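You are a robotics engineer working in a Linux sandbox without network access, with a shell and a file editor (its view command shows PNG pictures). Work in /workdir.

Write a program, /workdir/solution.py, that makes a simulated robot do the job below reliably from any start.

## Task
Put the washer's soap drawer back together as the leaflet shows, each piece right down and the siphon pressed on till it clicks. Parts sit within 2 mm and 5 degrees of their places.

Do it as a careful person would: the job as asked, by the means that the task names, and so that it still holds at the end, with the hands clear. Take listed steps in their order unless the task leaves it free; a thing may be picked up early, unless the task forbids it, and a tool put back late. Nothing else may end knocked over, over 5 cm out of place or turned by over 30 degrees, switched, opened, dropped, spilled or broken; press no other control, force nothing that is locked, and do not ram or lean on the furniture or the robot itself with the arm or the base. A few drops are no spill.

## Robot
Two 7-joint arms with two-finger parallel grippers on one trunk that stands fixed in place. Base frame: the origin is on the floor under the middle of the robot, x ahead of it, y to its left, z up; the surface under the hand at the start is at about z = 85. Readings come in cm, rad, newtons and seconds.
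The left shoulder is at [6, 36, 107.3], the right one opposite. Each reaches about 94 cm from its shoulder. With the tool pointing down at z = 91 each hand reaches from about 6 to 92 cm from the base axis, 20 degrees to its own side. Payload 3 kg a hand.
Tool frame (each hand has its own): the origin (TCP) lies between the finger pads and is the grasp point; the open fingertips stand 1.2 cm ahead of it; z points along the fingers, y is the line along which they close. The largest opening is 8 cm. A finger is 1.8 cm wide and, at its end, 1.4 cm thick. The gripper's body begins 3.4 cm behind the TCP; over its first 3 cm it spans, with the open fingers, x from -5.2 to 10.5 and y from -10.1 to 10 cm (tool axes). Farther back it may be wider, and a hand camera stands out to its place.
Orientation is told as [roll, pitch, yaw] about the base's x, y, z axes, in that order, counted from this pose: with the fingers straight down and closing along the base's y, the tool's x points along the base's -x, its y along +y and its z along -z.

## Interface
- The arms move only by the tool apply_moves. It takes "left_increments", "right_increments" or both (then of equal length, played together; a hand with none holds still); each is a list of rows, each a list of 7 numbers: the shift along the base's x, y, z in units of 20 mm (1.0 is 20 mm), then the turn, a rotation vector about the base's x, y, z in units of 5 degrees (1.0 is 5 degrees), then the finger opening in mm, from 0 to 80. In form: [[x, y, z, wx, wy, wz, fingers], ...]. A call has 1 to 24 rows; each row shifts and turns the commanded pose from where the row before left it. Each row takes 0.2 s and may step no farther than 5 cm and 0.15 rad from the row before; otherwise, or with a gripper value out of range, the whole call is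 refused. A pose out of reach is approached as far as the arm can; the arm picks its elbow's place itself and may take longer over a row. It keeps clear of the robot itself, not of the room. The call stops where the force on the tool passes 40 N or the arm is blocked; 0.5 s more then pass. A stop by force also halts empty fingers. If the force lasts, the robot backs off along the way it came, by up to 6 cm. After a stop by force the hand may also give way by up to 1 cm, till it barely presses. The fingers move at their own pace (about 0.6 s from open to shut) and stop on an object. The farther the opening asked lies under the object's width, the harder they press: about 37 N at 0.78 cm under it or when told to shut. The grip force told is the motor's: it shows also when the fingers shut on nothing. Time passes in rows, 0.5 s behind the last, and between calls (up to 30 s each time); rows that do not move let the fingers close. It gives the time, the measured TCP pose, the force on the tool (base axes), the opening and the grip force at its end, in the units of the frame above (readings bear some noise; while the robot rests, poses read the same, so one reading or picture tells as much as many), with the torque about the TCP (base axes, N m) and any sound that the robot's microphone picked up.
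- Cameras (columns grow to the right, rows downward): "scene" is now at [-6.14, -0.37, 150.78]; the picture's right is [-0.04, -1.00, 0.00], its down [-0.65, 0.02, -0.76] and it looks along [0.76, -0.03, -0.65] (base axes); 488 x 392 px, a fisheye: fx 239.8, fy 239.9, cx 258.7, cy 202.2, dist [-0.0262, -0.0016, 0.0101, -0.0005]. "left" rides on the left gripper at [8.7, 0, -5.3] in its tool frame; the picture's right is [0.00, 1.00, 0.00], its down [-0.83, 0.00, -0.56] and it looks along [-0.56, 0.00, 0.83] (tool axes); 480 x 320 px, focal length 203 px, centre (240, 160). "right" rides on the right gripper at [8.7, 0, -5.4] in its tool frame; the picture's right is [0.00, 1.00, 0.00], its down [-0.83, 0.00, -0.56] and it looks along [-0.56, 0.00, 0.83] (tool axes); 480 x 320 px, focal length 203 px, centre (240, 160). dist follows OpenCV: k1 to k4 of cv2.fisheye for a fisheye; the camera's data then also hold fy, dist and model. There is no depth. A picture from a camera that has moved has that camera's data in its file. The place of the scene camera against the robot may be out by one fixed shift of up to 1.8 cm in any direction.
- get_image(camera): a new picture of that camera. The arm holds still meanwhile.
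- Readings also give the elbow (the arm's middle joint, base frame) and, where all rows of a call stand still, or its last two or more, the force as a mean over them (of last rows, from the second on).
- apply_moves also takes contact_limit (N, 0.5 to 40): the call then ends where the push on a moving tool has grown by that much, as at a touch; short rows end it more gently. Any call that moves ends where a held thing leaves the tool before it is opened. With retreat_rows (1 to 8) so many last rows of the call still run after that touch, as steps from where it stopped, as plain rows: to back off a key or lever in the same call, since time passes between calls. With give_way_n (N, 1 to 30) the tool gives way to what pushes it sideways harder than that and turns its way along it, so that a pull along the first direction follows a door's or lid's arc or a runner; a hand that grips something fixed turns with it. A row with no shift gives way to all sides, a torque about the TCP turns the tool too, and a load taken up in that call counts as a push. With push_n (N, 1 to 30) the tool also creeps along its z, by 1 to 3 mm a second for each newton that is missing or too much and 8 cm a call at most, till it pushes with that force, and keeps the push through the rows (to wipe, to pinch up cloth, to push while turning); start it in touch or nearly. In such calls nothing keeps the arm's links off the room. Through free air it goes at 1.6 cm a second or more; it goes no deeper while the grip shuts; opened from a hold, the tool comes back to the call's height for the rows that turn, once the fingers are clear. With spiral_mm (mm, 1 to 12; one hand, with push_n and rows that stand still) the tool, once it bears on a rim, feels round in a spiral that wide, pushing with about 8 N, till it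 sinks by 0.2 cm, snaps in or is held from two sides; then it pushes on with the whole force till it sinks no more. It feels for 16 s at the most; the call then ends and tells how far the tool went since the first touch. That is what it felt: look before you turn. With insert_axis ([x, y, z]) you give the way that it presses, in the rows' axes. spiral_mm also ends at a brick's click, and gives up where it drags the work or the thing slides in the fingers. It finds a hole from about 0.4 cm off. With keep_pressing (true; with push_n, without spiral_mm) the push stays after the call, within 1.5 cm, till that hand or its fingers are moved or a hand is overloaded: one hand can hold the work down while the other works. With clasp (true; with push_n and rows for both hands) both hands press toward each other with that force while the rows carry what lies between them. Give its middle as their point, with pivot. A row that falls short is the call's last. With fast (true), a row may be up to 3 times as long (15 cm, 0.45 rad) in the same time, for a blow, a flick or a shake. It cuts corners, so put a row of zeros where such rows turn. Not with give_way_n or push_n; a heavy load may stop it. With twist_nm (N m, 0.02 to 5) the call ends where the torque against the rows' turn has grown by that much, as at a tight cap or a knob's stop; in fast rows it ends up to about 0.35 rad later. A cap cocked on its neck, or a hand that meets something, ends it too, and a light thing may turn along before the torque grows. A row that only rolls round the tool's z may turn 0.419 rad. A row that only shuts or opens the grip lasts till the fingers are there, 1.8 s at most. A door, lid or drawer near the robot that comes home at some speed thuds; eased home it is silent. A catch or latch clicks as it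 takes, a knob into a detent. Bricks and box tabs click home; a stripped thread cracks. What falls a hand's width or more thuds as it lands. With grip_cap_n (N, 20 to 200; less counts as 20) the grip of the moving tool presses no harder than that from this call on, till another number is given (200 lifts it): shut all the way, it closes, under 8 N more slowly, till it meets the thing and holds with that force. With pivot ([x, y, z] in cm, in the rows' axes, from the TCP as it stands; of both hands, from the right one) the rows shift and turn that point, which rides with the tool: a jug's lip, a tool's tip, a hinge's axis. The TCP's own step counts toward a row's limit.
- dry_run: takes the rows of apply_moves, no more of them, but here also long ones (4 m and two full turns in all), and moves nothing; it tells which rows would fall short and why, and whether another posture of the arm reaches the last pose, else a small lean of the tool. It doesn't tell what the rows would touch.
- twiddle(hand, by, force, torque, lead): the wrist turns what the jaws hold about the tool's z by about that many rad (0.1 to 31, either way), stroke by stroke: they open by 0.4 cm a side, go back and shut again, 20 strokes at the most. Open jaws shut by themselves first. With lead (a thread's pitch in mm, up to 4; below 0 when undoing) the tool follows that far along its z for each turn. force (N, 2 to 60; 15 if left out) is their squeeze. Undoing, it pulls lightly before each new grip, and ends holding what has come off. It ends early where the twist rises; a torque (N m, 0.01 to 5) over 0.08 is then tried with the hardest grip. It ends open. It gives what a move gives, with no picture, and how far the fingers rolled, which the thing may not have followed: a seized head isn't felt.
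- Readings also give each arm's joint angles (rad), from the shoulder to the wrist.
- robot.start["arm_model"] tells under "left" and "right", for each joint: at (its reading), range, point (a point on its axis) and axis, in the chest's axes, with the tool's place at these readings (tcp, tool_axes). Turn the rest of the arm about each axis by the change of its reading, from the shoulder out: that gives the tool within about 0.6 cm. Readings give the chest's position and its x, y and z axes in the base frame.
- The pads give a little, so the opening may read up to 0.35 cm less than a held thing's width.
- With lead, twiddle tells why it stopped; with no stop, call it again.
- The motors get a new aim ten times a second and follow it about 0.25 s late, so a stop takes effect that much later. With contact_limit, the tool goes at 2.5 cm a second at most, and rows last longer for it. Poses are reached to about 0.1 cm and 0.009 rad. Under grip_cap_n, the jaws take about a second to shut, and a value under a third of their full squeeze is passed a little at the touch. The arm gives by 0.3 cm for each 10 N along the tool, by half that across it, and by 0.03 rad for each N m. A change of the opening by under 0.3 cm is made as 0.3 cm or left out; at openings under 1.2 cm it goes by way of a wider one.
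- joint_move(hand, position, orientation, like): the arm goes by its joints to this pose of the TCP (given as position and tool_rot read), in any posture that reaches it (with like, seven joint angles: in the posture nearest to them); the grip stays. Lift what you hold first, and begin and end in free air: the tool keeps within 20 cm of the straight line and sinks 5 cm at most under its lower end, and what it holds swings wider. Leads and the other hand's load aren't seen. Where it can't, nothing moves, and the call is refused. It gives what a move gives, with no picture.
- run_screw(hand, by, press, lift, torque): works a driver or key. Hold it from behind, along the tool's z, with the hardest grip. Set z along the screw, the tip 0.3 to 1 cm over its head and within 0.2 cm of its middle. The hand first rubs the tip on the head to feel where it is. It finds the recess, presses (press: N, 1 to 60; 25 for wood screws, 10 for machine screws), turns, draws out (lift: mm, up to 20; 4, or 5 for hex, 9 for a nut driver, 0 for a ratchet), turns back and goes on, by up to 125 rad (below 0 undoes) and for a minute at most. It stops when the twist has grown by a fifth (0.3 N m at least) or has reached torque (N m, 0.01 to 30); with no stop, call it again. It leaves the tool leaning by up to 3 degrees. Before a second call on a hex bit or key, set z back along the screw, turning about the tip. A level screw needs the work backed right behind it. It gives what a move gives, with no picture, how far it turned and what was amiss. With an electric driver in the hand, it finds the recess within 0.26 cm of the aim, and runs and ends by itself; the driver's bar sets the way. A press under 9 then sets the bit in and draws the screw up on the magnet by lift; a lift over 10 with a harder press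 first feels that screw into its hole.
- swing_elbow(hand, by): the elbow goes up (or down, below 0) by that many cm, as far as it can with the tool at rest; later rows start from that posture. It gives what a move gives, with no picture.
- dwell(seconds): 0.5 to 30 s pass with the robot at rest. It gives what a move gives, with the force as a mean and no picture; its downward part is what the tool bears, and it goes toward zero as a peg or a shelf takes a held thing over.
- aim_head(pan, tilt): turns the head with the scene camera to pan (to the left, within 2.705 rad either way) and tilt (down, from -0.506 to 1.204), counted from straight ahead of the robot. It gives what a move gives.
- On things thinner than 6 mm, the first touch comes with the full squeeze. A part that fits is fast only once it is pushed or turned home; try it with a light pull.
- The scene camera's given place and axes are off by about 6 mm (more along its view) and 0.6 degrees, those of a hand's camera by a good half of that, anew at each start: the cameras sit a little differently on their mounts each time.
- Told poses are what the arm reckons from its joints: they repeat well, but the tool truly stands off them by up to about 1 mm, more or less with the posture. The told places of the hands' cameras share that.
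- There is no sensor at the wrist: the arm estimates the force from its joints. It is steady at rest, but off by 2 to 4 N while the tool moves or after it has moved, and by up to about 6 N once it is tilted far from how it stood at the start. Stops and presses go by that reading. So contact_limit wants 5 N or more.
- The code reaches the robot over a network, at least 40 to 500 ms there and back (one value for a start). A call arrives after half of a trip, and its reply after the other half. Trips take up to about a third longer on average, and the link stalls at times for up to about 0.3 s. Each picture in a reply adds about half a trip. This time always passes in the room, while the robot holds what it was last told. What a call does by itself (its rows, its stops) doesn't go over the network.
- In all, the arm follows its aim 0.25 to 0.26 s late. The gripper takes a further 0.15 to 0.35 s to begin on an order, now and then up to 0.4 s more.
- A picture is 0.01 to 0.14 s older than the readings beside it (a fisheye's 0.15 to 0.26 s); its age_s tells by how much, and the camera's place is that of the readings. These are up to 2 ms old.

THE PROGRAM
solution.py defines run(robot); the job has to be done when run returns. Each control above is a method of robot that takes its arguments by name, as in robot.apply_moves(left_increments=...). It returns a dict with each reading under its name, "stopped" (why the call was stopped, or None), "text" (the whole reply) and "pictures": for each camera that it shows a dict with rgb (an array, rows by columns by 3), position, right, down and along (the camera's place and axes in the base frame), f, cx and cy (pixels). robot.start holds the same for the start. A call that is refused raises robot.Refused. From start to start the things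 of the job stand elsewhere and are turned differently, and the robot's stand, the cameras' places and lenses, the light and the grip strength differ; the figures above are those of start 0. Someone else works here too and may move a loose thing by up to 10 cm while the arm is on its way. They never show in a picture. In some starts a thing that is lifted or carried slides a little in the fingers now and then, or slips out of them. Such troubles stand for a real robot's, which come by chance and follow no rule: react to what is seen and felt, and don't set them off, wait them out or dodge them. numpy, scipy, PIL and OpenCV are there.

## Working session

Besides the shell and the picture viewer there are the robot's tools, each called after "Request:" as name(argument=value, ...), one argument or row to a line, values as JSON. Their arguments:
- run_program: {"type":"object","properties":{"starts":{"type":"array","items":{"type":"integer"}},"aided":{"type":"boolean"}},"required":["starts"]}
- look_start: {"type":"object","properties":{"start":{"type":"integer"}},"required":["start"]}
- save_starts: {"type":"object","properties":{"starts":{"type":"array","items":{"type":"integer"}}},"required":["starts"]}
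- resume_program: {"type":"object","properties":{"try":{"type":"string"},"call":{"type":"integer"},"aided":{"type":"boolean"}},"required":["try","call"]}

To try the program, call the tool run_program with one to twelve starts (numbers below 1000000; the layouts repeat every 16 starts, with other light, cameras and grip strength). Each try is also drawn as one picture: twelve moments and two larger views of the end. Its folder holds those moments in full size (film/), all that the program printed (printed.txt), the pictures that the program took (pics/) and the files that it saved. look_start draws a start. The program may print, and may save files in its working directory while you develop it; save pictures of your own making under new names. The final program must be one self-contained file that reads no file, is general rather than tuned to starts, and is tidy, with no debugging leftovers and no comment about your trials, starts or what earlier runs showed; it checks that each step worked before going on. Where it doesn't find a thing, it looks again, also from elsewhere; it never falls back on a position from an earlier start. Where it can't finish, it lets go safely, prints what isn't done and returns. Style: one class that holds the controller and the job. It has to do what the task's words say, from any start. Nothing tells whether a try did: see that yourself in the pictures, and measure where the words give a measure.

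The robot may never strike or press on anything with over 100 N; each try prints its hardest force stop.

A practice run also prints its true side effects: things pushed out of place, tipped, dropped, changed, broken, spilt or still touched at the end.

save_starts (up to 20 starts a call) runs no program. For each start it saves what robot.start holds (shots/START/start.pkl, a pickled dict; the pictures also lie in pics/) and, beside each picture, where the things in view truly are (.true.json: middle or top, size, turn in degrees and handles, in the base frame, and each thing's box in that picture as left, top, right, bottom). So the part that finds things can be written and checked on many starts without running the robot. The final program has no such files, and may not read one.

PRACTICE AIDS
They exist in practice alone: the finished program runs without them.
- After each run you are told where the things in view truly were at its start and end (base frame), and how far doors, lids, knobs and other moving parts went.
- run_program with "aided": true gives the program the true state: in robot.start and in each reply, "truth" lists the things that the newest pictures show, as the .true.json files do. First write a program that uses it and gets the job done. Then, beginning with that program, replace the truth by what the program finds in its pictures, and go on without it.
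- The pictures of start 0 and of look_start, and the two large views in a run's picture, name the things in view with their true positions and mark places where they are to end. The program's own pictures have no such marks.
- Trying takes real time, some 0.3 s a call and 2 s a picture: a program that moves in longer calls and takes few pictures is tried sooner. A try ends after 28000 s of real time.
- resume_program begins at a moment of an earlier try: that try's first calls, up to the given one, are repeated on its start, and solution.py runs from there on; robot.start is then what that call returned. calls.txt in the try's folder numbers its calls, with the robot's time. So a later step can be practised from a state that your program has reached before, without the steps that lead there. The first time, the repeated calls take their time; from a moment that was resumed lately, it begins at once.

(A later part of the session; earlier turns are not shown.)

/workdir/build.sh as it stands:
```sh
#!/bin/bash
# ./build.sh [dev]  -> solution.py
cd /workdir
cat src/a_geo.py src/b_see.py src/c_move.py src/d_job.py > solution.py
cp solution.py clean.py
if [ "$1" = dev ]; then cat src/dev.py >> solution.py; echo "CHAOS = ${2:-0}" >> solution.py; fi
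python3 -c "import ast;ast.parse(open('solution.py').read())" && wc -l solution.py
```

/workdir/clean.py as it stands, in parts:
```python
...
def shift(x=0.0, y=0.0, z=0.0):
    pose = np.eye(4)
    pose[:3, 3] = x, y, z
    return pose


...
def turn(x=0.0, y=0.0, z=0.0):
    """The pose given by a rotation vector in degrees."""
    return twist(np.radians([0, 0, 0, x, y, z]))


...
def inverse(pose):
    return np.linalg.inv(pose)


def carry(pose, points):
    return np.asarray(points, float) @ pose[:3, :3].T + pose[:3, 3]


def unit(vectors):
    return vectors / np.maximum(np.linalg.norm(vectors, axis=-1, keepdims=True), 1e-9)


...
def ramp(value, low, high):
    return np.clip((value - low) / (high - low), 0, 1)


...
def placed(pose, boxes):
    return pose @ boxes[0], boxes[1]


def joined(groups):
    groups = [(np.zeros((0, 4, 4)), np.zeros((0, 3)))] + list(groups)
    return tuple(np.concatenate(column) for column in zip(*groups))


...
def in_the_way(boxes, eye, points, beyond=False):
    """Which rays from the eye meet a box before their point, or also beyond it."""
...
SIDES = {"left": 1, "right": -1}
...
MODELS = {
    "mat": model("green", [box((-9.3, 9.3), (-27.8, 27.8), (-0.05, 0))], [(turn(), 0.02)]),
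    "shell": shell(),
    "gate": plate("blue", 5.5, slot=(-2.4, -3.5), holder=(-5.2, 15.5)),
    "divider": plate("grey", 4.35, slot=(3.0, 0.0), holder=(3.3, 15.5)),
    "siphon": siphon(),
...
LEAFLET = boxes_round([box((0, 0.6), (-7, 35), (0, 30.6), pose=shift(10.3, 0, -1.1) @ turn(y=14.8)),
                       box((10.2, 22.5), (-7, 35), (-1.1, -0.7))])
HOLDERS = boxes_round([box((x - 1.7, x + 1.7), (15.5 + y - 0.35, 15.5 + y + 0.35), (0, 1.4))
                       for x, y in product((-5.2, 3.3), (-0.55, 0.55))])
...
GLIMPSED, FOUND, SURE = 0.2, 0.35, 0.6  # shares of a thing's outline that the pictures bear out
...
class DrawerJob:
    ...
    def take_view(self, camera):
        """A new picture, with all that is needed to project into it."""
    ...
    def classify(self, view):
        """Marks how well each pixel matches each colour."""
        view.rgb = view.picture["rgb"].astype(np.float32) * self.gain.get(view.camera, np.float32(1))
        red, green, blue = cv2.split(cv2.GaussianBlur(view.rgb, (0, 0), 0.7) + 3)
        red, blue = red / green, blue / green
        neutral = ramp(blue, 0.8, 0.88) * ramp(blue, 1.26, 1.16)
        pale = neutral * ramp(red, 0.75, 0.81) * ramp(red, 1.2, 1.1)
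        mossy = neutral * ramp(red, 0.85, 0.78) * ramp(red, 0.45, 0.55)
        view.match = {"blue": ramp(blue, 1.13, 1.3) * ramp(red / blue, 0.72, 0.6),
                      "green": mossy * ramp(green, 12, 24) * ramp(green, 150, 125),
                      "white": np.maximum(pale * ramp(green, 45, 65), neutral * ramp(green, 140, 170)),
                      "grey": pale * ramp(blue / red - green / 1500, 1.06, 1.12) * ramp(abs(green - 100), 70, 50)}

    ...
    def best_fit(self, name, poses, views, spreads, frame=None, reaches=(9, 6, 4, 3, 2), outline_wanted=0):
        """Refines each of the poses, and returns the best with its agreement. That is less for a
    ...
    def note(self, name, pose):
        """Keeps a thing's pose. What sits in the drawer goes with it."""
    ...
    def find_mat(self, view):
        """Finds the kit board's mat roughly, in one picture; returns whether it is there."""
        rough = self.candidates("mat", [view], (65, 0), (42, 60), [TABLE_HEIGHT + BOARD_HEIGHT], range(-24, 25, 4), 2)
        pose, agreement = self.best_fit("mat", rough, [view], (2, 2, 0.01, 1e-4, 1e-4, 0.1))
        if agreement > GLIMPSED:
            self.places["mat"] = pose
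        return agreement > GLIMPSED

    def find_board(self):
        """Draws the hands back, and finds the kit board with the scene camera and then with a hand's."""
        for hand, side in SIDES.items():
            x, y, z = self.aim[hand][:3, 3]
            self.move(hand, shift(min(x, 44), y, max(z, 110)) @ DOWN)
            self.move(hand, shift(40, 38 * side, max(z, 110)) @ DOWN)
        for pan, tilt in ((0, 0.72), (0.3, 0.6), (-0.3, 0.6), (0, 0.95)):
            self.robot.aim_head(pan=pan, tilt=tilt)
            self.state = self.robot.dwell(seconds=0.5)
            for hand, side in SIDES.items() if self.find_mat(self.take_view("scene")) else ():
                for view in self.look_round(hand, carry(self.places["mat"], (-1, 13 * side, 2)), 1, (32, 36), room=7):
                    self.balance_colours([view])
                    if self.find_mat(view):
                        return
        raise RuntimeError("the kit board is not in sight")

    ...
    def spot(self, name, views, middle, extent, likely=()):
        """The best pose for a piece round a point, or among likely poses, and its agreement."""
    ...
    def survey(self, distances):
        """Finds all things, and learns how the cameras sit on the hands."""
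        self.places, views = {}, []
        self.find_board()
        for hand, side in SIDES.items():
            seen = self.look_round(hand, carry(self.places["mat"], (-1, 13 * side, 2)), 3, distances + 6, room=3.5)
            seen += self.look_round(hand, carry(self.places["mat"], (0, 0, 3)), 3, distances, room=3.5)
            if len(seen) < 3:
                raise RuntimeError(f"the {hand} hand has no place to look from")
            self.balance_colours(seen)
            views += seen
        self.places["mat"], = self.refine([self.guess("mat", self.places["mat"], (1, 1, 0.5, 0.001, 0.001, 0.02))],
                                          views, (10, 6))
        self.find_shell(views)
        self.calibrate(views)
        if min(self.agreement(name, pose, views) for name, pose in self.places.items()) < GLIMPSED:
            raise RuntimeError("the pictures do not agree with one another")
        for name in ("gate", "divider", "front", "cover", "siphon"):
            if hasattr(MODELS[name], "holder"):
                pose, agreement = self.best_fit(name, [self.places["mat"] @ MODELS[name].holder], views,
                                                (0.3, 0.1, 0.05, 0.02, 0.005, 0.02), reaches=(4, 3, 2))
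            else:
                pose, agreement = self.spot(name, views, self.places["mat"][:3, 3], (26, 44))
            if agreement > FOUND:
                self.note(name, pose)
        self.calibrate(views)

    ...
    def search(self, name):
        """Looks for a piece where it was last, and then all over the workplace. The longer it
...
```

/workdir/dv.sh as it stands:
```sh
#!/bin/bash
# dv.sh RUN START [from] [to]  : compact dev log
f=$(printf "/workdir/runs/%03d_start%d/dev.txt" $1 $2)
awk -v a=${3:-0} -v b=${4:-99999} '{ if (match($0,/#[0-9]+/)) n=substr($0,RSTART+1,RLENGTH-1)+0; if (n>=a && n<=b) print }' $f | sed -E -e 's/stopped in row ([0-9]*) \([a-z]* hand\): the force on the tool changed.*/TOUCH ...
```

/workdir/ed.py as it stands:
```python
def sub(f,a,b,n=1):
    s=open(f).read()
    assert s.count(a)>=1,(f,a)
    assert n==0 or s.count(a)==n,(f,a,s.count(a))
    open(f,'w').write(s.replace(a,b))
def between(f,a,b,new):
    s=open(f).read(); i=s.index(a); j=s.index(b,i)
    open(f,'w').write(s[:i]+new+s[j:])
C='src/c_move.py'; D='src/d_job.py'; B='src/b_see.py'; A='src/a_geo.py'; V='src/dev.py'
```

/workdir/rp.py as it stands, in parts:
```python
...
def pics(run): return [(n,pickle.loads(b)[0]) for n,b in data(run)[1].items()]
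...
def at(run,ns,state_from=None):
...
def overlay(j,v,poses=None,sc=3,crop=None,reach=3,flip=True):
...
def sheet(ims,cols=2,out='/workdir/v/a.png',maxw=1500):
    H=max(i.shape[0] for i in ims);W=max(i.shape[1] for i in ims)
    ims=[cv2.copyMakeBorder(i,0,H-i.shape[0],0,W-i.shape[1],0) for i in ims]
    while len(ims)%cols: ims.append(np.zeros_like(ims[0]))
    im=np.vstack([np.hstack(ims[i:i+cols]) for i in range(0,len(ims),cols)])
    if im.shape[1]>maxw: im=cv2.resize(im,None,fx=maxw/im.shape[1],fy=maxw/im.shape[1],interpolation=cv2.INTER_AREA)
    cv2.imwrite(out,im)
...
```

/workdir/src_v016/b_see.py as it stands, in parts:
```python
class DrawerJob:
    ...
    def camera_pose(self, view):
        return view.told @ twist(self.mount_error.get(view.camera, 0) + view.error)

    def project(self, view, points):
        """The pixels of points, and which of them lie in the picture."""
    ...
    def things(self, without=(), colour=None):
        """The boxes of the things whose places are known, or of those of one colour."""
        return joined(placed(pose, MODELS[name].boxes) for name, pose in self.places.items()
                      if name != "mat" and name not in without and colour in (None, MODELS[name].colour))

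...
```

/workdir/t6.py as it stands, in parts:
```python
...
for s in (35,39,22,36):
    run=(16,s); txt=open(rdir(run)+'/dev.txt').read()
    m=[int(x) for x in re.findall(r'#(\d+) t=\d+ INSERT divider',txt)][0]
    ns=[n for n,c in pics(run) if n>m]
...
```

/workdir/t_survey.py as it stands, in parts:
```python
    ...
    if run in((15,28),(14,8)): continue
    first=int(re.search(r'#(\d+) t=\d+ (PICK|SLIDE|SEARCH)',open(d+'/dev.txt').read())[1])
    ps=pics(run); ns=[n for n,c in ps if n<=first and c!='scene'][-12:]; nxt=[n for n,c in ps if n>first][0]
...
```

View /workdir/v/a.png

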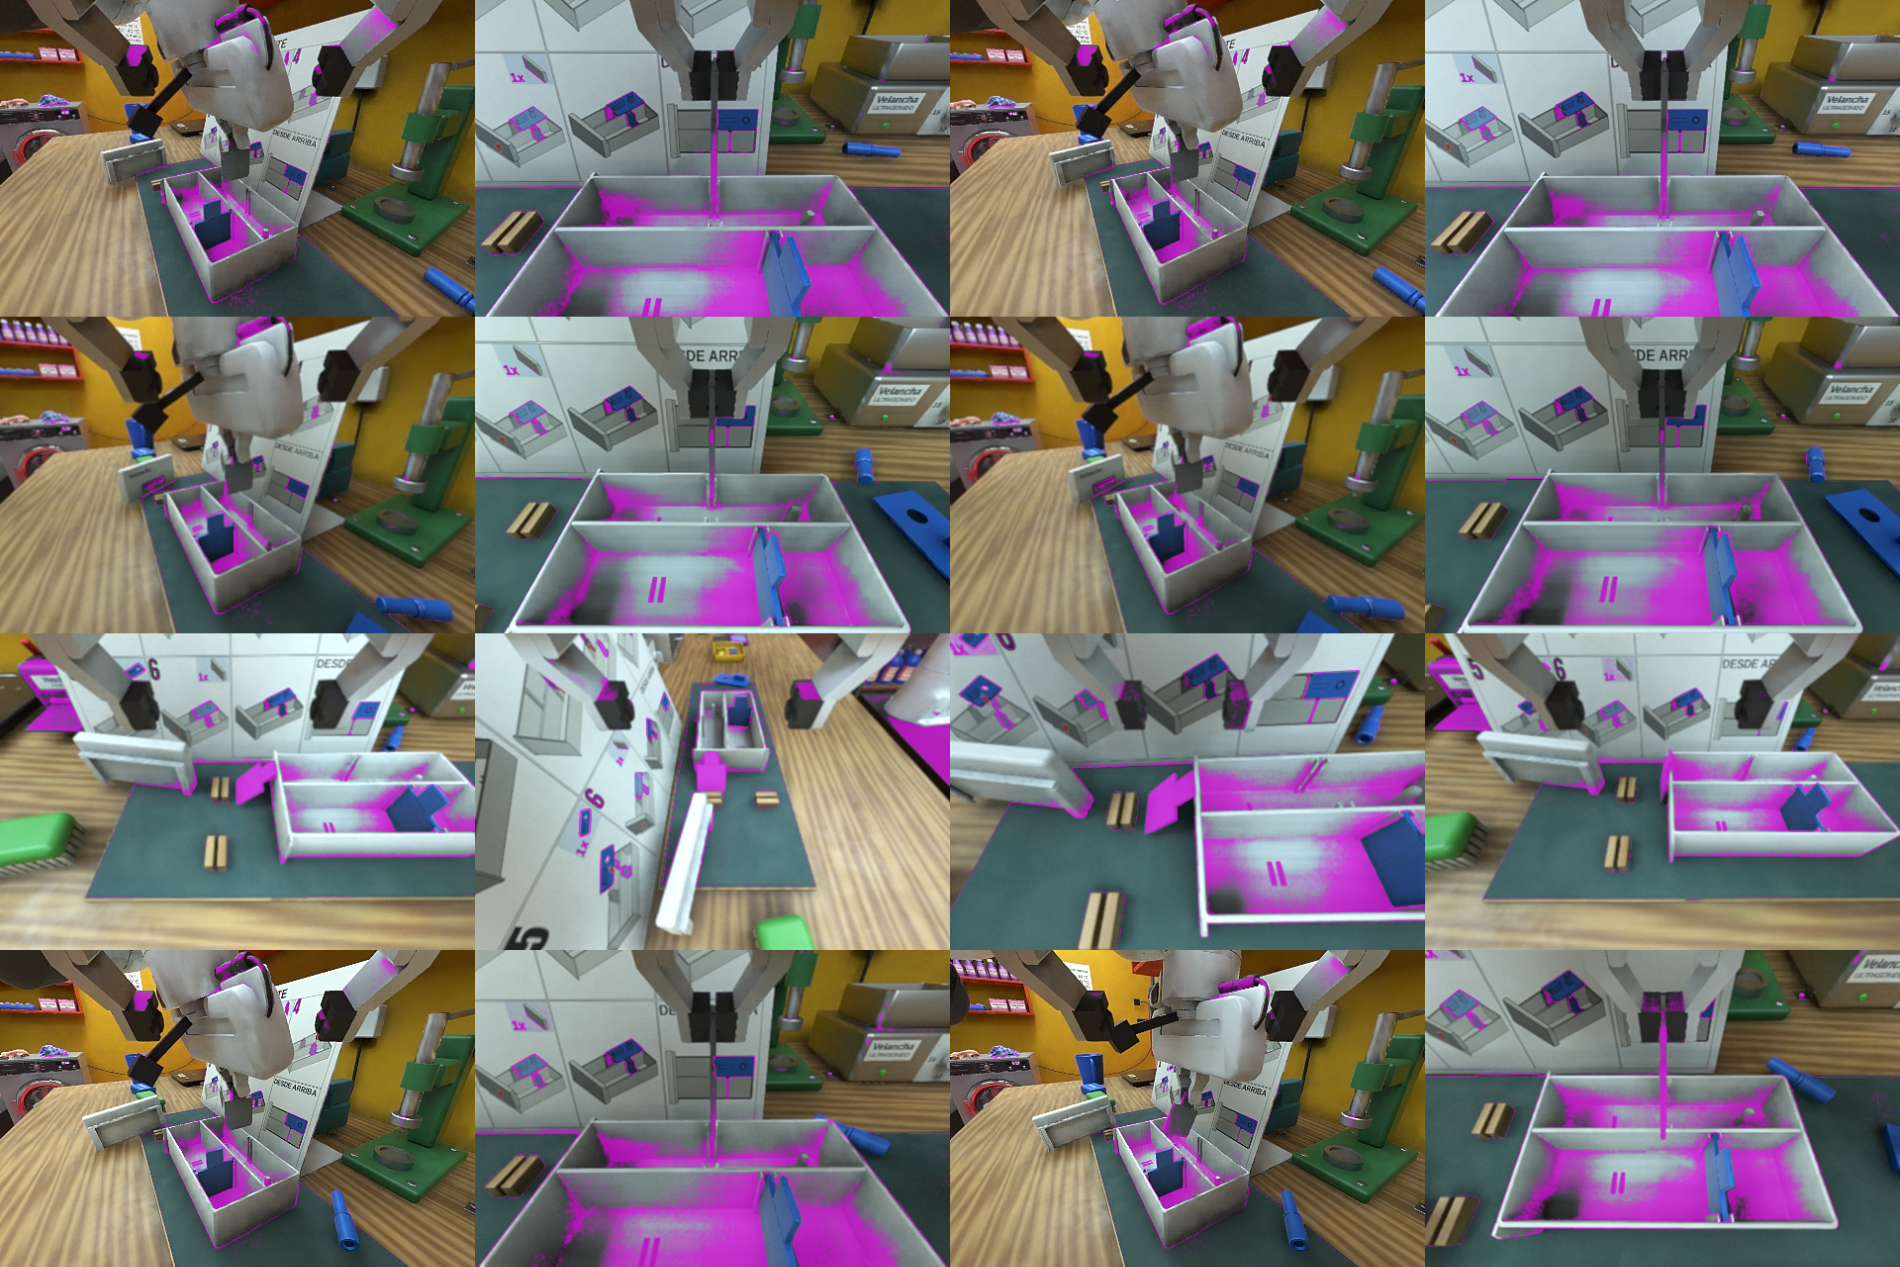

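```bash
cd /workdir; grep -n '"grey"' src_v015/b_see.py; cat > t_col2.py <<'EOF'
from rp import *
import re,sys
import matplotlib; matplotlib.use('Agg'); import matplotlib.pyplot as plt
S={k:[] for k in('up','held','flat','shell','mat','wood')}
def samp(j,v,name,pts):
    q,ok=j.project(v,pts); eye=j.camera_pose(v)[:3,3]
    ok&=~in_the_way(joined([v.hands,j.things([name]),placed(j.places['mat'],HOLDERS),placed(j.places['mat'],LEAFLET)]),eye,pts)
    c,r=q[ok].round().astype(int).T
    return cv2.GaussianBlur(v.rgb,(0,0),.7)[r,c]+3
for d in sorted(glob.glob('runs/01[456]_start*')):
    run=tuple(map(int,re.findall(r'\d+',d)))
    if run in((15,28),(14,8)): continue
    txt=open(d+'/dev.txt').read()
    first=int(re.search(r'#(\d+) t=\d+ (PICK|SLIDE|SEARCH)',txt)[1])
    ps=pics(run); ns=[n for n,c in ps if n<=first and c!='scene'][-12:]; nxt=[n for n,c in ps if n>first][0]
    j,views=at(run,ns,state_from=nxt); hold=j.places['mat']@MODELS['divider'].holder
    face=np.array(list(product((-1.2,0,1.2),[0],(2.2,3.4))))
    for v in views:
        if abs(unit(carry(inverse(hold),j.camera_pose(v)[:3,3])-3*Z)[1])>.4: S['up'].append(samp(j,v,'divider',carry(hold,face)))
        rng=np.random.default_rng(0)
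        S['shell'].append(samp(j,v,'shell',carry(j.places['shell'],rng.uniform((-4.5,-9,1),(4.5,9,4),(12,3)))))
        S['mat'].append(samp(j,v,'',carry(j.places['mat'],rng.uniform((-8,-26,0),(8,26,0),(8,3)))))
        S['wood'].append(samp(j,v,'',carry(j.places['mat'],rng.uniform((-25,-26,-1),(-12,26,-1),(5,3)))))
    for m in re.finditer(r'#(\d+) t=\d+ INSERT divider',txt):
        n=[n for n,c in ps if n>int(m[1])][:1]
        j,(v,)=at(run,n)
        if j.held and j.held.name=='divider': S['held'].append(samp(j,v,'divider',carry(j.places['divider'],np.array(list(product((-1.2,0,1.2),[0],(1,2,3)))))))
    for m in re.finditer(r'#(\d+) t=\d+ PICK divider',txt):
        n=[n for n,c in ps if n>int(m[1])][:1]
        j,(v,)=at(run,n); p=j.places['divider']
        if abs(p[2,1])>.5: S['flat'].append(samp(j,v,'divider',carry(p,np.array(list(product((-1.2,0,1.2),[0],(1,2,3)))))))
S={k:np.vstack(v) for k,v in S.items() if v}; pickle.dump(S,open('/tmp/cols.pkl','wb'))
f,ax=plt.subplots(1,3,figsize=(15,5))
for k,c in(('wood','orange'),('mat','g'),('shell','c'),('up','k'),('held','r'),('flat','m')):
    p=S[k]; r,g,b=p.T
    ax[0].plot(r/g,b/g,'.',c=c,ms=2,label=k); ax[1].plot(g,b/g,'.',c=c,ms=2); ax[2].plot(g,r/g,'.',c=c,ms=2)
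ax[0].legend(); ax[0].set_xlim(.55,1.4); ax[0].set_ylim(.6,1.3); ax[1].set_ylim(.6,1.3); ax[2].set_ylim(.55,1.4)
for a in ax: a.grid()
plt.tight_layout(); plt.savefig('v/a.png',dpi=90)
EOF
python3 t_col2.py
```

```text
54:                      "grey": pale * ramp(green, 35, 50) * ramp(green, 175, 145)}Traceback (most recent call last):
  File "/workdir/t_col2.py", line 3, in <module>
    import matplotlib; matplotlib.use('Agg'); import matplotlib.pyplot as plt
    ^^^^^^^^^^^^^^^^^
ModuleNotFoundError: No module named 'matplotlib'
```

View /workdir/v/a.png

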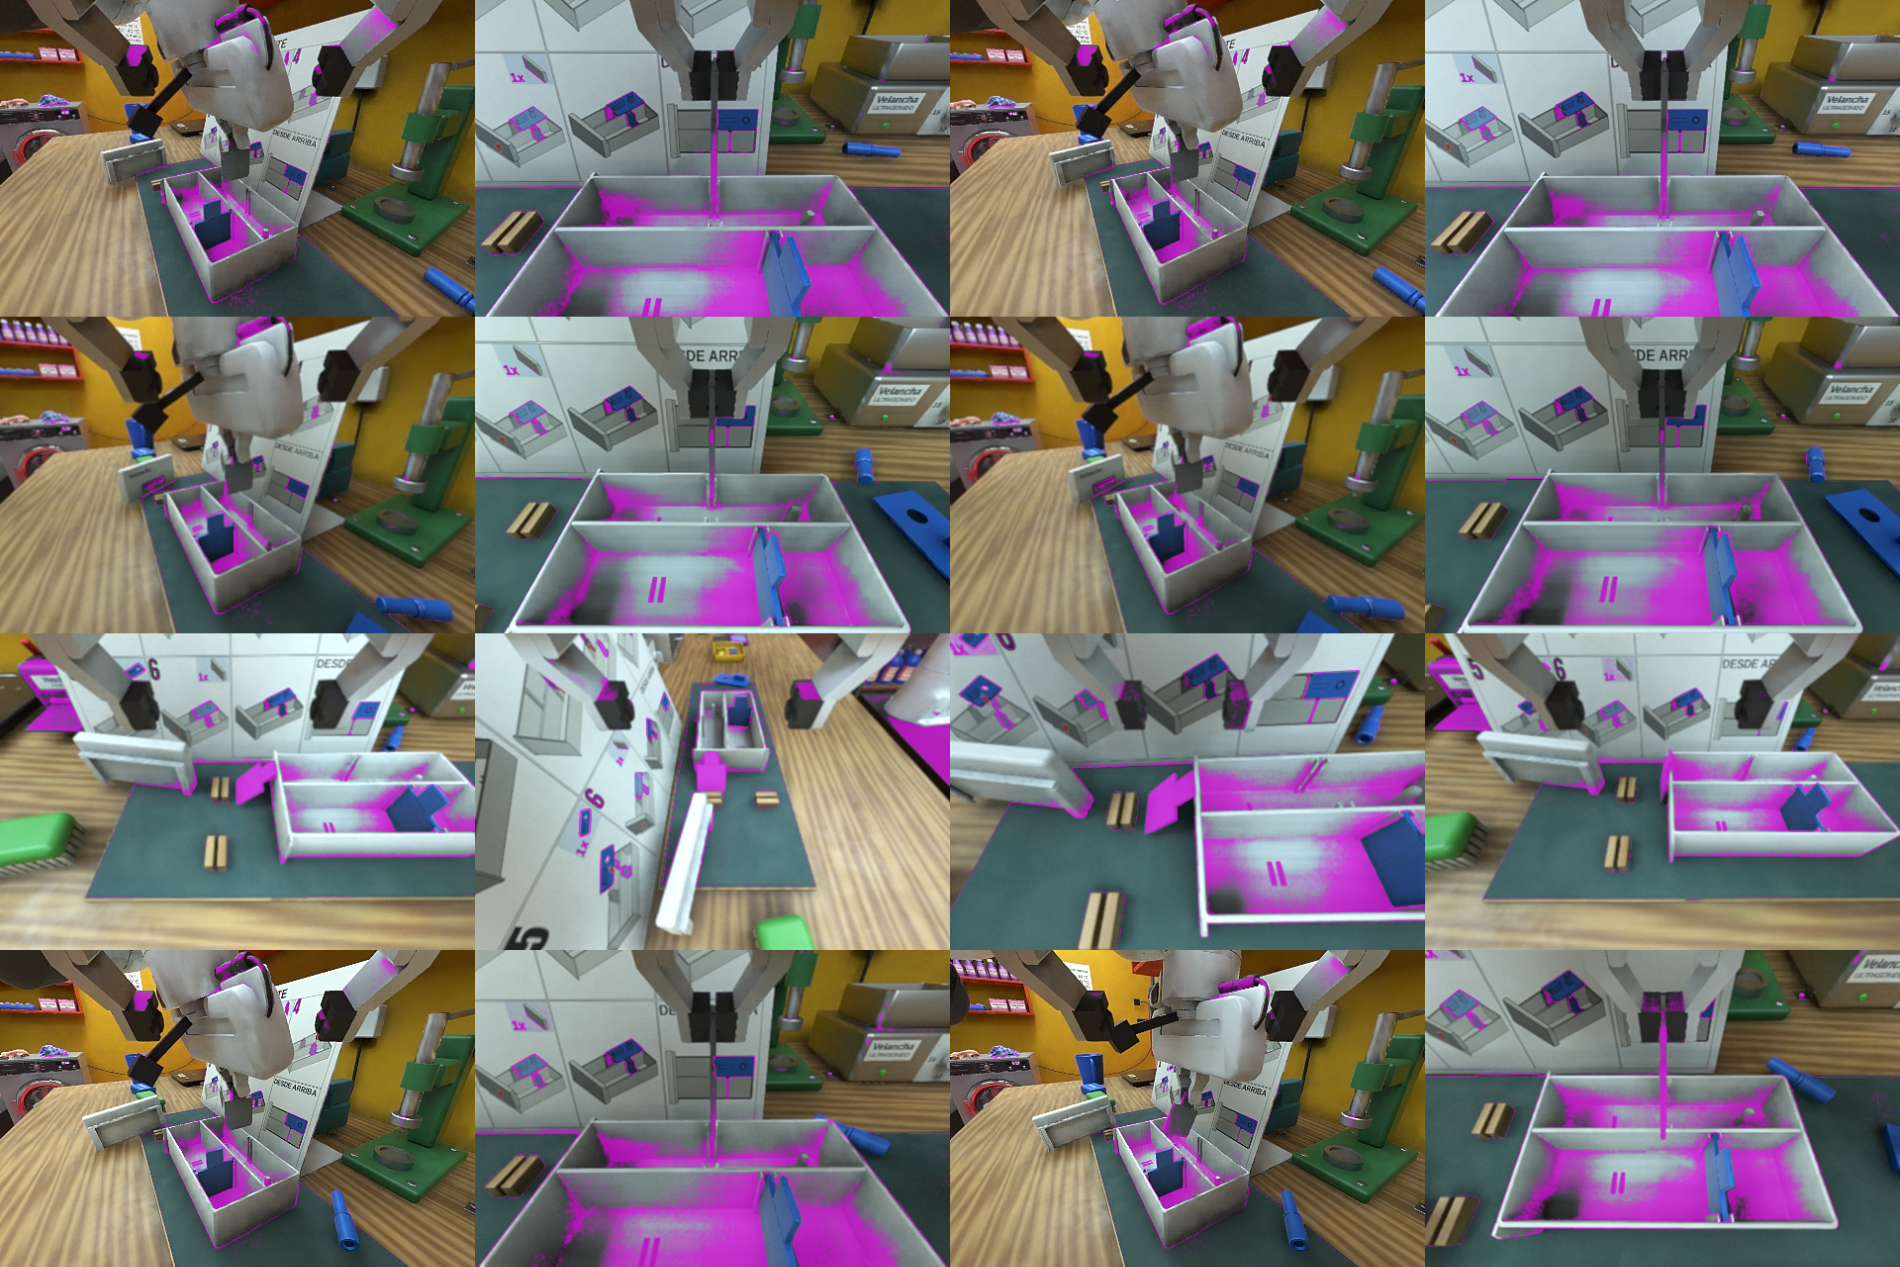

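```bash
cd /workdir; python3 - <<'EOF'
s=open('t_col2.py').read()
s=s.replace("import matplotlib; matplotlib.use('Agg'); import matplotlib.pyplot as plt\n","")
s=s[:s.index("f,ax=")]
s=s.replace("S={k:[] for k in('up','held','flat','shell','mat','wood')}","S={k:[] for k in('up','held','flat','table','shell','mat','wood')}")
s=s.replace("S={k:np.vstack(v)","""    if run in((16,35),(16,22),(16,36)):
        for n in [n for n,c in ps][-40:]:
            j,(v,)=at(run,[n]); t=v.truth['divider']
            if t['n']==n and t['tilt']<3:
                p=shift(*t['centre'])@turn(z=t['yaw']+90)
                if abs(unit(carry(inverse(p),j.camera_pose(v)[:3,3]))[1])>.4: S['table'].append(samp(j,v,'divider',carry(p,np.array(list(product((-1.2,0,1.2),[0],(-2,-1,0)))))))
S={k:np.vstack(v)""")
s+='''
for k,p in S.items():
    r,g,b=p.T; P=(2,10,50,90,98)
    print(k.ljust(6),len(p),'g',np.percentile(g,P).round(),'r/g',np.percentile(r/g,P),'b/g',np.percentile(b/g,P))
'''
open('t_col2.py','w').write(s)
EOF
python3 t_col2.py
```

```text
up     1281 g [53. 59. 73. 91. 99.] r/g [0.72 0.83 0.85 0.87 0.88] b/g [0.99 1.01 1.04 1.06 1.07]
held   324 g [57. 60. 66. 74. 84.] r/g [0.9  0.91 0.93 0.95 0.97] b/g [0.94 0.96 0.98 1.   1.02]
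flat   39 g [ 61.  66. 122. 142. 143.] r/g [0.82 0.82 0.84 3.1  3.24] b/g [1.06 1.07 1.1  1.12 1.13]
table  247 g [ 50.  60.  77.  91. 103.] r/g [0.89 0.9  0.95 0.99 1.02] b/g [0.9  0.94 0.97 1.02 1.03]
shell  4004 g [ 73.  94. 147. 193. 217.] r/g [0.85 0.86 0.88 0.91 0.95] b/g [0.96 0.98 1.01 1.03 1.04]
mat    857 g [ 35.  59.  81.  98. 112.] r/g [0.63 0.68 0.7  0.72 0.86] b/g [0.96 0.98 1.   1.02 1.35]
wood   841 g [115. 125. 143. 163. 175.] r/g [1.06 1.08 1.12 1.16 1.18] b/g [0.67 0.69 0.73 0.79 0.83]
```

```bash
cd /workdir; cat > /tmp/e.py <<'EOF'
from ed import *
sub(B,'''                      "grey": pale * ramp(blue / red - green / 1500, 1.06, 1.12) * ramp(abs(green - 100), 70, 50)}''',
'''                      "grey": pale * ramp(green, 30, 45) * ramp(green - 55 * ramp(blue / red, 1.18, 1.28), 130, 100)}''')
EOF
PYTHONPATH=. python3 /tmp/e.py; ./build.sh dev
cat > t_div.py <<'EOF'
from rp import *
import re,sys
H=[];Sv=[];I=[]
for d in sorted(glob.glob('runs/01[456]_start*')):
    run=tuple(map(int,re.findall(r'\d+',d)))
    if run in((15,28),(14,8)): continue
    txt=open(d+'/dev.txt').read(); ps=pics(run)
    first=int(re.search(r'#(\d+) t=\d+ (PICK|SLIDE|SEARCH)',txt)[1])
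    ns=[n for n,c in ps if n<=first and c!='scene'][-12:]; nxt=[n for n,c in ps if n>first][0]
    j,views=at(run,ns,state_from=nxt); j.held=None
    j.places={k:j.places[k] for k in('mat','shell','gate') if k in j.places}
    Sv.append(j.best_fit('divider',[j.places['mat']@MODELS['divider'].holder],views,(0.3,0.1,0.05,0.02,0.005,0.02),reaches=(4,3,2))[1])
    for m in list(re.finditer(r'#(\d+) t=\d+ INSERT divider',txt))[:1]:
        n=[n for n,c in ps if n>int(m[1])][:2]
        j,vs=at(run,n)
        if j.held and j.held.name=='divider':
            tool=j.tool(j.held.hand); H.append(j.best_fit('divider',[tool@inverse(j.held.grasp.pose)],vs,(0.15,0.08,0.15,.008,0.006,.008),tool)[1])
print('survey',np.sort(Sv)); print('held',np.sort(H))
EOF
python3 t_div.py; for s in 28 41; do ./dv.sh 16 $s 0 86 | grep -v "^ *mat\|mounts" | cut -c1-120 | head -24; done
```

```text
1750 solution.py
survey [0.05 0.32 0.39 0.44 0.44 0.45 0.46 0.47 0.48 0.48 0.48 0.49 0.51 0.52 0.53 0.53 0.53 0.54 0.54 0.54 0.55 0.55 0.56 0.57 0.57 0.57 0.6  0.62]
held [0.56 0.57 0.59 0.6  0.6  0.61 0.62 0.63 0.64 0.64 0.65 0.66 0.66 0.66 0.67 0.67 0.67 0.67 0.67 0.68 0.69 0.7  0.76]
 #7 fit 2x1 0.59 mat y-90.0 t0.0 e [0.09 0.15 0.1] y-90.0 t0 age 5
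 #12 fit 2x1 0.59 mat y-89.9 t0.0 e [0.3 0.15 0.1] y-90.0 t0
 #54 fit 3x12 0.35 shell y-89.9 t0.3 e [0.22 -0.08 0.23] y-90.0 t0
 shell y-90.3 t0.1 e [0.08 -0.09 -0.05] y-90.0 t0 0.87
 #54 fit 1x12 0.42 gate y-90.3 t0.3 e [0.17 -0.01 -0.06] y-90.0 t0
 #54 fit 1x12 0.31 divider y-90.8 t0.1 e [0.16 -0.08 -0.09] y-90.0 t0
 #54 fit 24x12 0.67 front y-93.9 t0.2 e [0.22 -0.01 -0.04] y-94.0 t0
 #54 fit 10x12 0.66 front y-93.9 t0.3 e [0.23 -0.03 -0.04] y-94.0 t0
 #54 fit 32x12 0.73 cover y40.6 t0.9 e [-0.11 -0.19 0.03] y41.0 t0
 #54 fit 10x12 0.73 cover y40.6 t0.9 e [-0.11 -0.19 0.03] y41.0 t0
 #54 fit 16x12 0.83 siphon y144.0 t89.1 e [0.02 -0.15 0.02] y-130.0 t90
 #54 fit 10x12 0.83 siphon y143.9 t89.3 e [0.02 -0.14 0.03] y-130.0 t90
 shell y-90.3 t0.1 e [0.08 -0.1 -0.08] y-90.0 t0 0.89
 gate [60.47 11.44 89.34] y-90.3 t0.7 e [0.17 -0.06 -0.06] y-90.0 t0 0.78
 front [65.58 8.32 89.56] y-94.0 t0.2 e [0.18 -0.08 -0.04] y-94.0 t0 0.83
 cover [62.2 -30.2 87.33] y40.6 t0.7 e [-0.1 -0.1 0.03] y41.0 t0 0.77
 siphon [71.54 -18.67 87.] y143.7 t89.3 e [0.04 -0.07 0.] y-130.0 t90 0.90
#54 t=83 SEARCH divider
 #68 fit 1x4 0.78 shell y-90.2 t0.3 e [0.04 -0.18 -0.04] y-90.0 t0
 #68 fit 22x4 0.14 divider y-12.5 t90.7 e [-1.19 -24.64 -3.27] y-90.0 t0
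 #84 fit 1x4 0.84 shell y-90.4 t0.8 e [0.06 -0.06 -0.11] y-90.0 t0
 #84 fit 22x4 0.62 divider y-90.0 t0.8 e [0.13 -0.06 -0.1] y-90.0 t0
 #84 fit 10x4 0.62 divider y-90.0 t0.8 e [0.13 -0.06 -0.11] y-90.0 t0
#84 t=162 PICK gate left cost 5.3 open 1.9 w 0.3 [57.02 11.45 89.78 0.28 -47.88 -0.63] in piece [-3.44 0. 3.73] [0.74 0.
 #7 fit 2x1 0.48 mat y-90.0 t0.0 e [1.66 -1.11 0.1] y-90.0 t0 age 4
 #12 fit 2x1 0.55 mat y-89.6 t0.0 e [0.15 -3.89 0.1] y-90.0 t0
 #54 fit 3x12 0.46 shell y-90.5 t0.1 e [0.08 0.06 0.13] y-90.0 t0
 shell y-90.1 t0.1 e [0.04 0.01 0.21] y-90.0 t0 0.83
 #54 fit 1x12 0.04 gate y-90.3 t0.4 e [0.24 -3.57 0.19] y-90.0 t0
 #54 fit 1x12 0.04 divider y-90.5 t0.4 e [-0.04 -3.69 0.17] y-90.0 t0
 #54 fit 24x12 0.70 front y-87.8 t0.8 e [0.12 -0.04 0.25] y-88.0 t0
 #54 fit 10x12 0.70 front y-87.8 t0.8 e [0.12 -0.04 0.25] y-88.0 t0
 #54 fit 32x12 0.75 cover y154.2 t12.2 e [0.06 -0.06 0.28] y154.0 t12
 #54 fit 10x12 0.75 cover y154.2 t12.2 e [0.06 -0.06 0.29] y154.0 t12
 #54 fit 16x12 0.83 siphon y24.6 t90.3 e [0.02 0.01 0.24] y110.0 t90
 #54 fit 10x12 0.83 siphon y24.6 t90.3 e [0.02 0.01 0.23] y110.0 t90
 shell y-90.1 t0.1 e [0.04 0.01 0.21] y-90.0 t0 0.83
 front [66.58 25.38 89.84] y-87.9 t0.8 e [0.08 -0.02 0.24] y-88.0 t0 0.72
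 cover [80.66 -19.76 87.46] y154.2 t12.3 e [0.06 -0.06 0.26] y154.0 t12 0.80
 siphon [61.43 -20.3 87.26] y24.6 t89.8 e [0.03 0. 0.26] y110.0 t90 0.87
#54 t=84 SEARCH gate
 #69 fit 1x4 0.62 shell y-90.0 t0.4 e [0.02 -0.03 0.24] y-90.0 t0
 #69 fit 22x4 0.15 gate y-87.6 t4.4 e [-0.47 -3.59 0.43] y-90.0 t0 age 5
 #85 fit 1x4 0.78 shell y-90.0 t0.6 e [0.08 -0.04 0.19] y-90.0 t0
 #85 fit 14x4 0.74 gate y90.5 t0.4 e [0.08 -0.05 0.29] y-90.0 t0
 #85 fit 10x4 0.74 gate y90.5 t0.4 e [0.08 -0.05 0.28] y-90.0 t0
#85 t=172 SEARCH divider
```

```bash
cd /workdir; grep -h "fit .x1 .* mat" runs/01[56]_start*/dev.txt | sed -E 's/.*fit (.x1 [0-9.]+) mat.*err (\[[^]]*\]).*/\1 \2/' | paste - - | tr -s ' ' | paste - - ; grep -h "^ *mat " runs/01[56]_start*/dev.txt | sed -E 's/.*err (\[[^]]*\]).*/\1/' | awk 'NR%2==0' | tr -s ' ' | tr '\n' ' '
cat > t6.py <<'EOF'
from rp import *
run=(16,41); ps=pics(run); print(ps[:4])
j,views=at(run,[ps[0][0],ps[1][0]],state_from=ps[2][0])
ims=[overlay(j,v,{'mat':j.places['mat']},sc=2) for v in views]
sheet(ims,cols=2,maxw=1400)
EOF
python3 t6.py
```

```text
 #7 fit 2x1 0.47 mat [64.05 7.4 86.3 ] yaw -89.9 tilt 0.0	2x1 0.62 [ 0.49 -0.62 0.1 ]	 #7 fit 2x1 0.51 mat [82.96 7.83 86.3 ] yaw -89.7 tilt 0.0	2x1 0.66 [0.39 0.15 0.1 ]
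2x1 0.56 [2.16 1.57 0.1 ]	2x1 0.65 [ 0.18 -0.28 0.1 ]	2x1 0.42 [0.49 0.42 0.1 ]	2x1 0.58 [-0.26 -0.38 0.1 ]
2x1 0.51 [1.19 0.73 0.1 ]	2x1 0.60 [-0.09 -0.15 0.1 ]	2x1 0.59 [ 1.87 -0.58 0.1 ]	2x1 0.63 [0.32 0.14 0.1 ]
2x1 0.60 [0.13 0.13 0.1 ]	2x1 0.43 [0.36 0.11 0.1 ]	2x1 0.60 [0.12 0.14 0.1 ]	 #67 fit 0x1 0.00 mat
2x1 0.52 [-0.39 0.04 0.1 ]	2x1 0.61 [0.12 0.17 0.1 ]	 #127 fit 0x1 0.00 mat	2x1 0.47 [-0.44 0.08 0.1 ]
2x1 0.48 [3.46 0.11 0.1 ]	2x1 0.65 [-0.48 -0.39 0.1 ]	 #7 fit 2x1 0.60 mat [63.99 7.44 86.3 ] yaw -89.8 tilt 0.0	2x1 0.63 [ 0.48 -0.64 0.1 ]
2x1 0.59 [ 1.89 -0.55 0.1 ]	2x1 0.65 [0.31 0.11 0.1 ]	2x1 0.59 [0.09 0.15 0.1 ]	2x1 0.59 [0.3 0.15 0.1 ]
2x1 0.45 [0.54 0.94 0.1 ]	2x1 0.18 [0.01 0.23 0.1 ]	2x1 0.52 [-0.03 0.06 0.1 ]	2x1 0.49 [0.85 1.45 0.1 ]
2x1 0.65 [-0. -0.23 0.1 ]	2x1 0.67 [1.28 1.43 0.1 ]	2x1 0.59 [ 0.31 -0.39 0.1 ]	 #7 fit 2x1 0.44 mat [74.8 0.09 86.3 ] yaw -90.0 tilt 0.0
2x1 0.47 [-0. 0.86 0.1 ]	2x1 0.48 [ 1.66 -1.11 0.1 ]	2x1 0.55 [ 0.15 -3.89 0.1 ]	2x1 0.64 [-0.35 0.39 0.1 ]
2x1 0.67 [-0.12 0.01 0.1 ]	2x1 0.45 [0.25 1.13 0.1 ]	2x1 0.51 [-0.1 0.33 0.1 ]	
[ 0.1 -0.09 -0.13] [ 0.08 -0.1 0.04] [ 0.13 -0.11 -0.2 ] [ 0.03 -0.02 -0.05] [-0.05 0.04 -0.08] [ 0.03 0.11 -0.21] [-0.1 0.01 0.01] [ 0.09 -0.08 -0.14] [ 0.03 0.12 -0.2 ] [ 0.09 -0.12 -0.08] [ 0.12 -0.06 -0.02] [ 0.09 -0.04 0.03] [-0.15 -0.04 0.18] [-0.05 -0.02 0.11] [ 0.04 -3.58 0.21] [ 0.06 -0.02 -0.06] [ 0.06 -0.1 0.1 ] [(7, 'scene'), (12, 'left'), (15, 'left'), (18, 'left')]
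```

View /workdir/v/a.png

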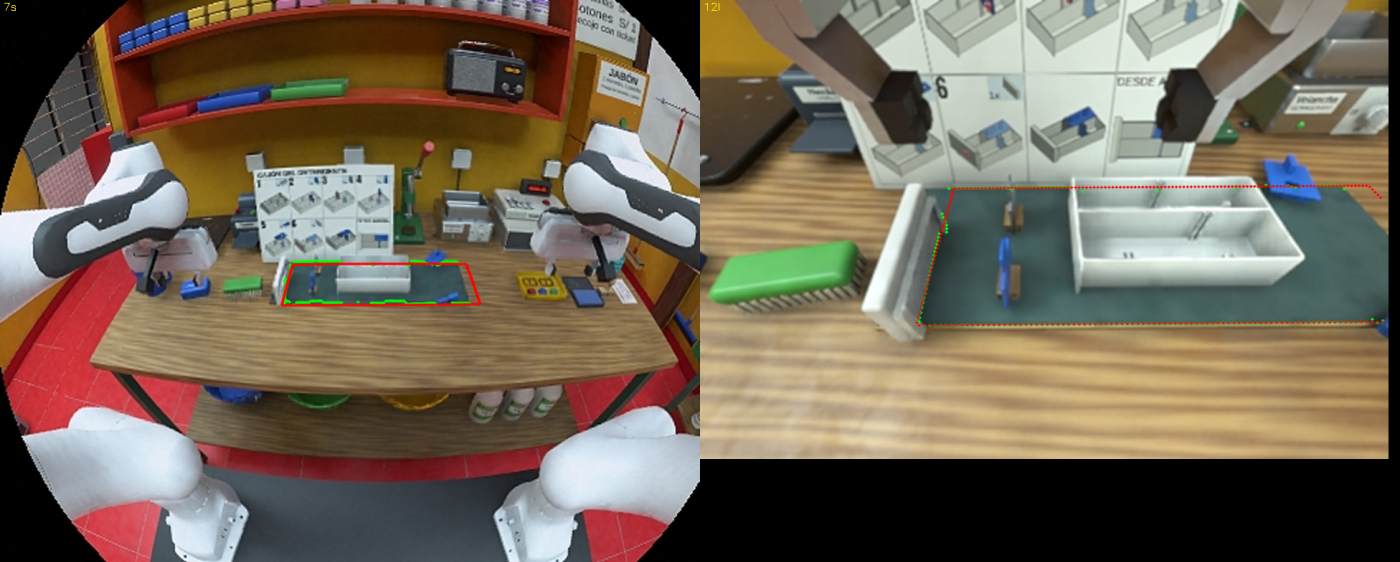

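```bash
cd /workdir; cat > /tmp/e.py <<'EOF'
from ed import *
sub(D,'''            for hand, side in SIDES.items() if self.find_mat(self.take_view("scene")) else ():''','''            for hand, side in reversed(SIDES.items()) if self.find_mat(self.take_view("scene")) else ():''')
between(D,'''        for name in ("gate", "divider", "front", "cover", "siphon"):''','''            if agreement > FOUND:
                self.note(name, pose)
        self.calibrate''','''        for name in ("front", "mat", "gate", "divider", "cover", "siphon"):
            mat = self.places["mat"]
            if name == "mat":  # once more, since the front may have passed for one of its ends
                pose, agreement = self.best_fit(name, [mat @ shift(y=y) for y in range(-8, 9)], views,
                                                (0.1, 0.5, 0.01, 1e-4, 1e-4, 0.003), reaches=(6, 3))
            elif hasattr(MODELS[name], "holder"):
                pose, agreement = self.best_fit(name, [mat @ MODELS[name].holder], views,
                                                (0.3, 0.1, 0.05, 0.02, 0.005, 0.02), reaches=(4, 3, 2))
            else:
                pose, agreement = self.spot(name, views, mat[:3, 3], (26, 44))
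''')
EOF
PYTHONPATH=. python3 /tmp/e.py; ./build.sh dev
echo "--28"; ./dv.sh 16 28 126 134 | cut -c1-140; echo "--33"; grep -B3 -A1 "passed\|40 N\|force on the tool [a-z]* 4" runs/016_start33/dev.txt | cut -c1-200 | head -12;  echo "--46"; grep -B3 -A1 "passed\|40 N" runs/016_start46/dev.txt | cut -c1-200 | head; echo "--10"; grep "left the tool\|CHAOS" runs/016_start10/dev.txt | cut -c1-130
```

```text
1754 solution.py
--28
#126 t=250 INSERT gate right [63.05 -8.79 92.76 -0.06 -19.93 -0.31] 1.5 t0
#130 t=255 CHAOS drop gate at [-14.64 -21.89 14.24]
 #131 right [51.2, -25.95, 103.19] F[1.1, -0.2, 1.6] gap 1.54 heard: thud, thud
 #132 right [51.2, -25.96, 103.19] F[0.9, -0.1, 1.5] gap 1.54 heard: thud
Setback: the gate has slipped out of the fingers.
#133 t=260 SEARCH gate
--33
   #156 fit 1x1 0.81 gate [60.69 28.05 85.21] yaw 57.4 tilt 91.0 | err [0.09 0.05 0.11] yaw -104.0 tilt 90 age 0
   #158 left [61.14, 30.0, 87.85] F[-0.3, 0.1, -0.6] gap 7.08 
   #159 left [61.17, 29.98, 86.25] F[-1.3, -0.1, 5.4] gap 7.09 
   #160 left [61.12, 29.98, 86.24] F[0.6, -1.1, 0.3] gap 6.61 stops so far: 1, the hardest at 40 N | stopped in row 1 (left hand): the force on the tool passed its limit at 40 N (the readings are from
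   #161 left [61.11, 29.98, 86.24] F[0.0, -1.3, -0.3] gap 5.38 stops so far: 1, the hardest at 40 N
   #162 left [61.08, 29.95, 95.83] F[-1.2, 1.1, -3.0] gap 5.38 stops so far: 1, the hardest at 40 N
#162 t=297 HANDOVER [ 59.42   1.95  96.8  -44.99   0.   -60.  ] [61.82 -1.95 99.27 44.99  0.    0.01]
   #164 left [59.44, 2.47, 97.4] F[1.1, 0.6, -1.4] gap 5.38 stops so far: 1, the hardest at 40 N
   #165 left [59.43, 2.0, 97.44] F[1.1, 1.5, -2.1] gap 5.38 stops so far: 1, the hardest at 40 N
   #166 left [59.43, 2.02, 96.79] F[1.0, 1.3, -0.5] gap 5.38 stops so far: 1, the hardest at 40 N
   #167 right [48.05, -36.03, 105.93] F[-0.5, 0.3, -1.3] gap 4.0 stops so far: 1, the hardest at 40 N
   #169 right [61.8, -6.38, 103.85] F[-1.5, -0.8, 0.3] gap 4.0 stops so far: 1, the hardest at 40 N
--46
   #128 fit 1x1 0.66 cover [ 63.   -24.41  87.53] yaw -110.9 tilt 0.2 | err [ 0.1  -0.01  0.23] yaw -111.0 tilt 0 age 0
   #130 left [50.72, -24.0, 87.91] F[2.0, -0.9, 0.5] gap 7.08 
   #131 left [50.79, -24.01, 86.29] F[1.8, -0.5, 3.0] gap 7.08 
   #132 left [50.8, -24.06, 86.33] F[2.5, -1.5, -0.9] gap 6.51 stops so far: 1, the hardest at 40 N | stopped in row 1 (left hand): the force on the tool passed its limit at 40 N (the readings are fro
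   #133 left [50.8, -24.05, 86.29] F[2.4, -1.3, -0.8] gap 5.37 stops so far: 1, the hardest at 40 N
   #134 left [50.78, -24.03, 95.86] F[-0.7, -1.0, -0.6] gap 5.37 stops so far: 1, the hardest at 40 N
#134 t=284 HANDOVER [ 50.56   2.04  96.8  -44.97  -0.   -90.  ] [50.56 -2.04 99.5  44.97 -0.    0.  ]
   #136 left [50.79, -24.03, 95.85] F[-0.8, -1.1, -0.7] gap 5.37 stops so far: 1, the hardest at 40 N
   #137 left [50.59, 2.04, 97.95] F[1.4, -2.7, 0.3] gap 5.37 stops so far: 1, the hardest at 40 N
   #138 left [50.61, 2.06, 96.72] F[0.1, -1.9, 1.0] gap 5.37 stops so far: 1, the hardest at 40 N
--10
#69 t=129 CHAOS drop gate at [-9.45 11.73 11.84]
   #111 right [50.05, -1.9, 99.11] F[2.5, -2.3, 0.7] gap 0.24 stopped in row 3 (left hand): the held thing left the tool; the comm
#201 t=362 CHAOS drop front at [-12.9   21.18  12.01]
   #275 right [62.33, -15.28, 96.15] F[0.8, -1.4, 0.3] gap 0.0 heard: thud | stopped in row 4 (right hand): the held thing left th
   #378 right [49.65, -3.42, 96.3] F[0.8, -1.4, 1.6] gap 0.0 stopped in row 15 (right hand): the held thing left the tool; the com
   #527 left [46.82, 16.86, 97.74] F[-0.8, 0.1, 0.3] gap 0.0 heard: thud | stopped in row 24 (left hand): the held thing left the 
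```

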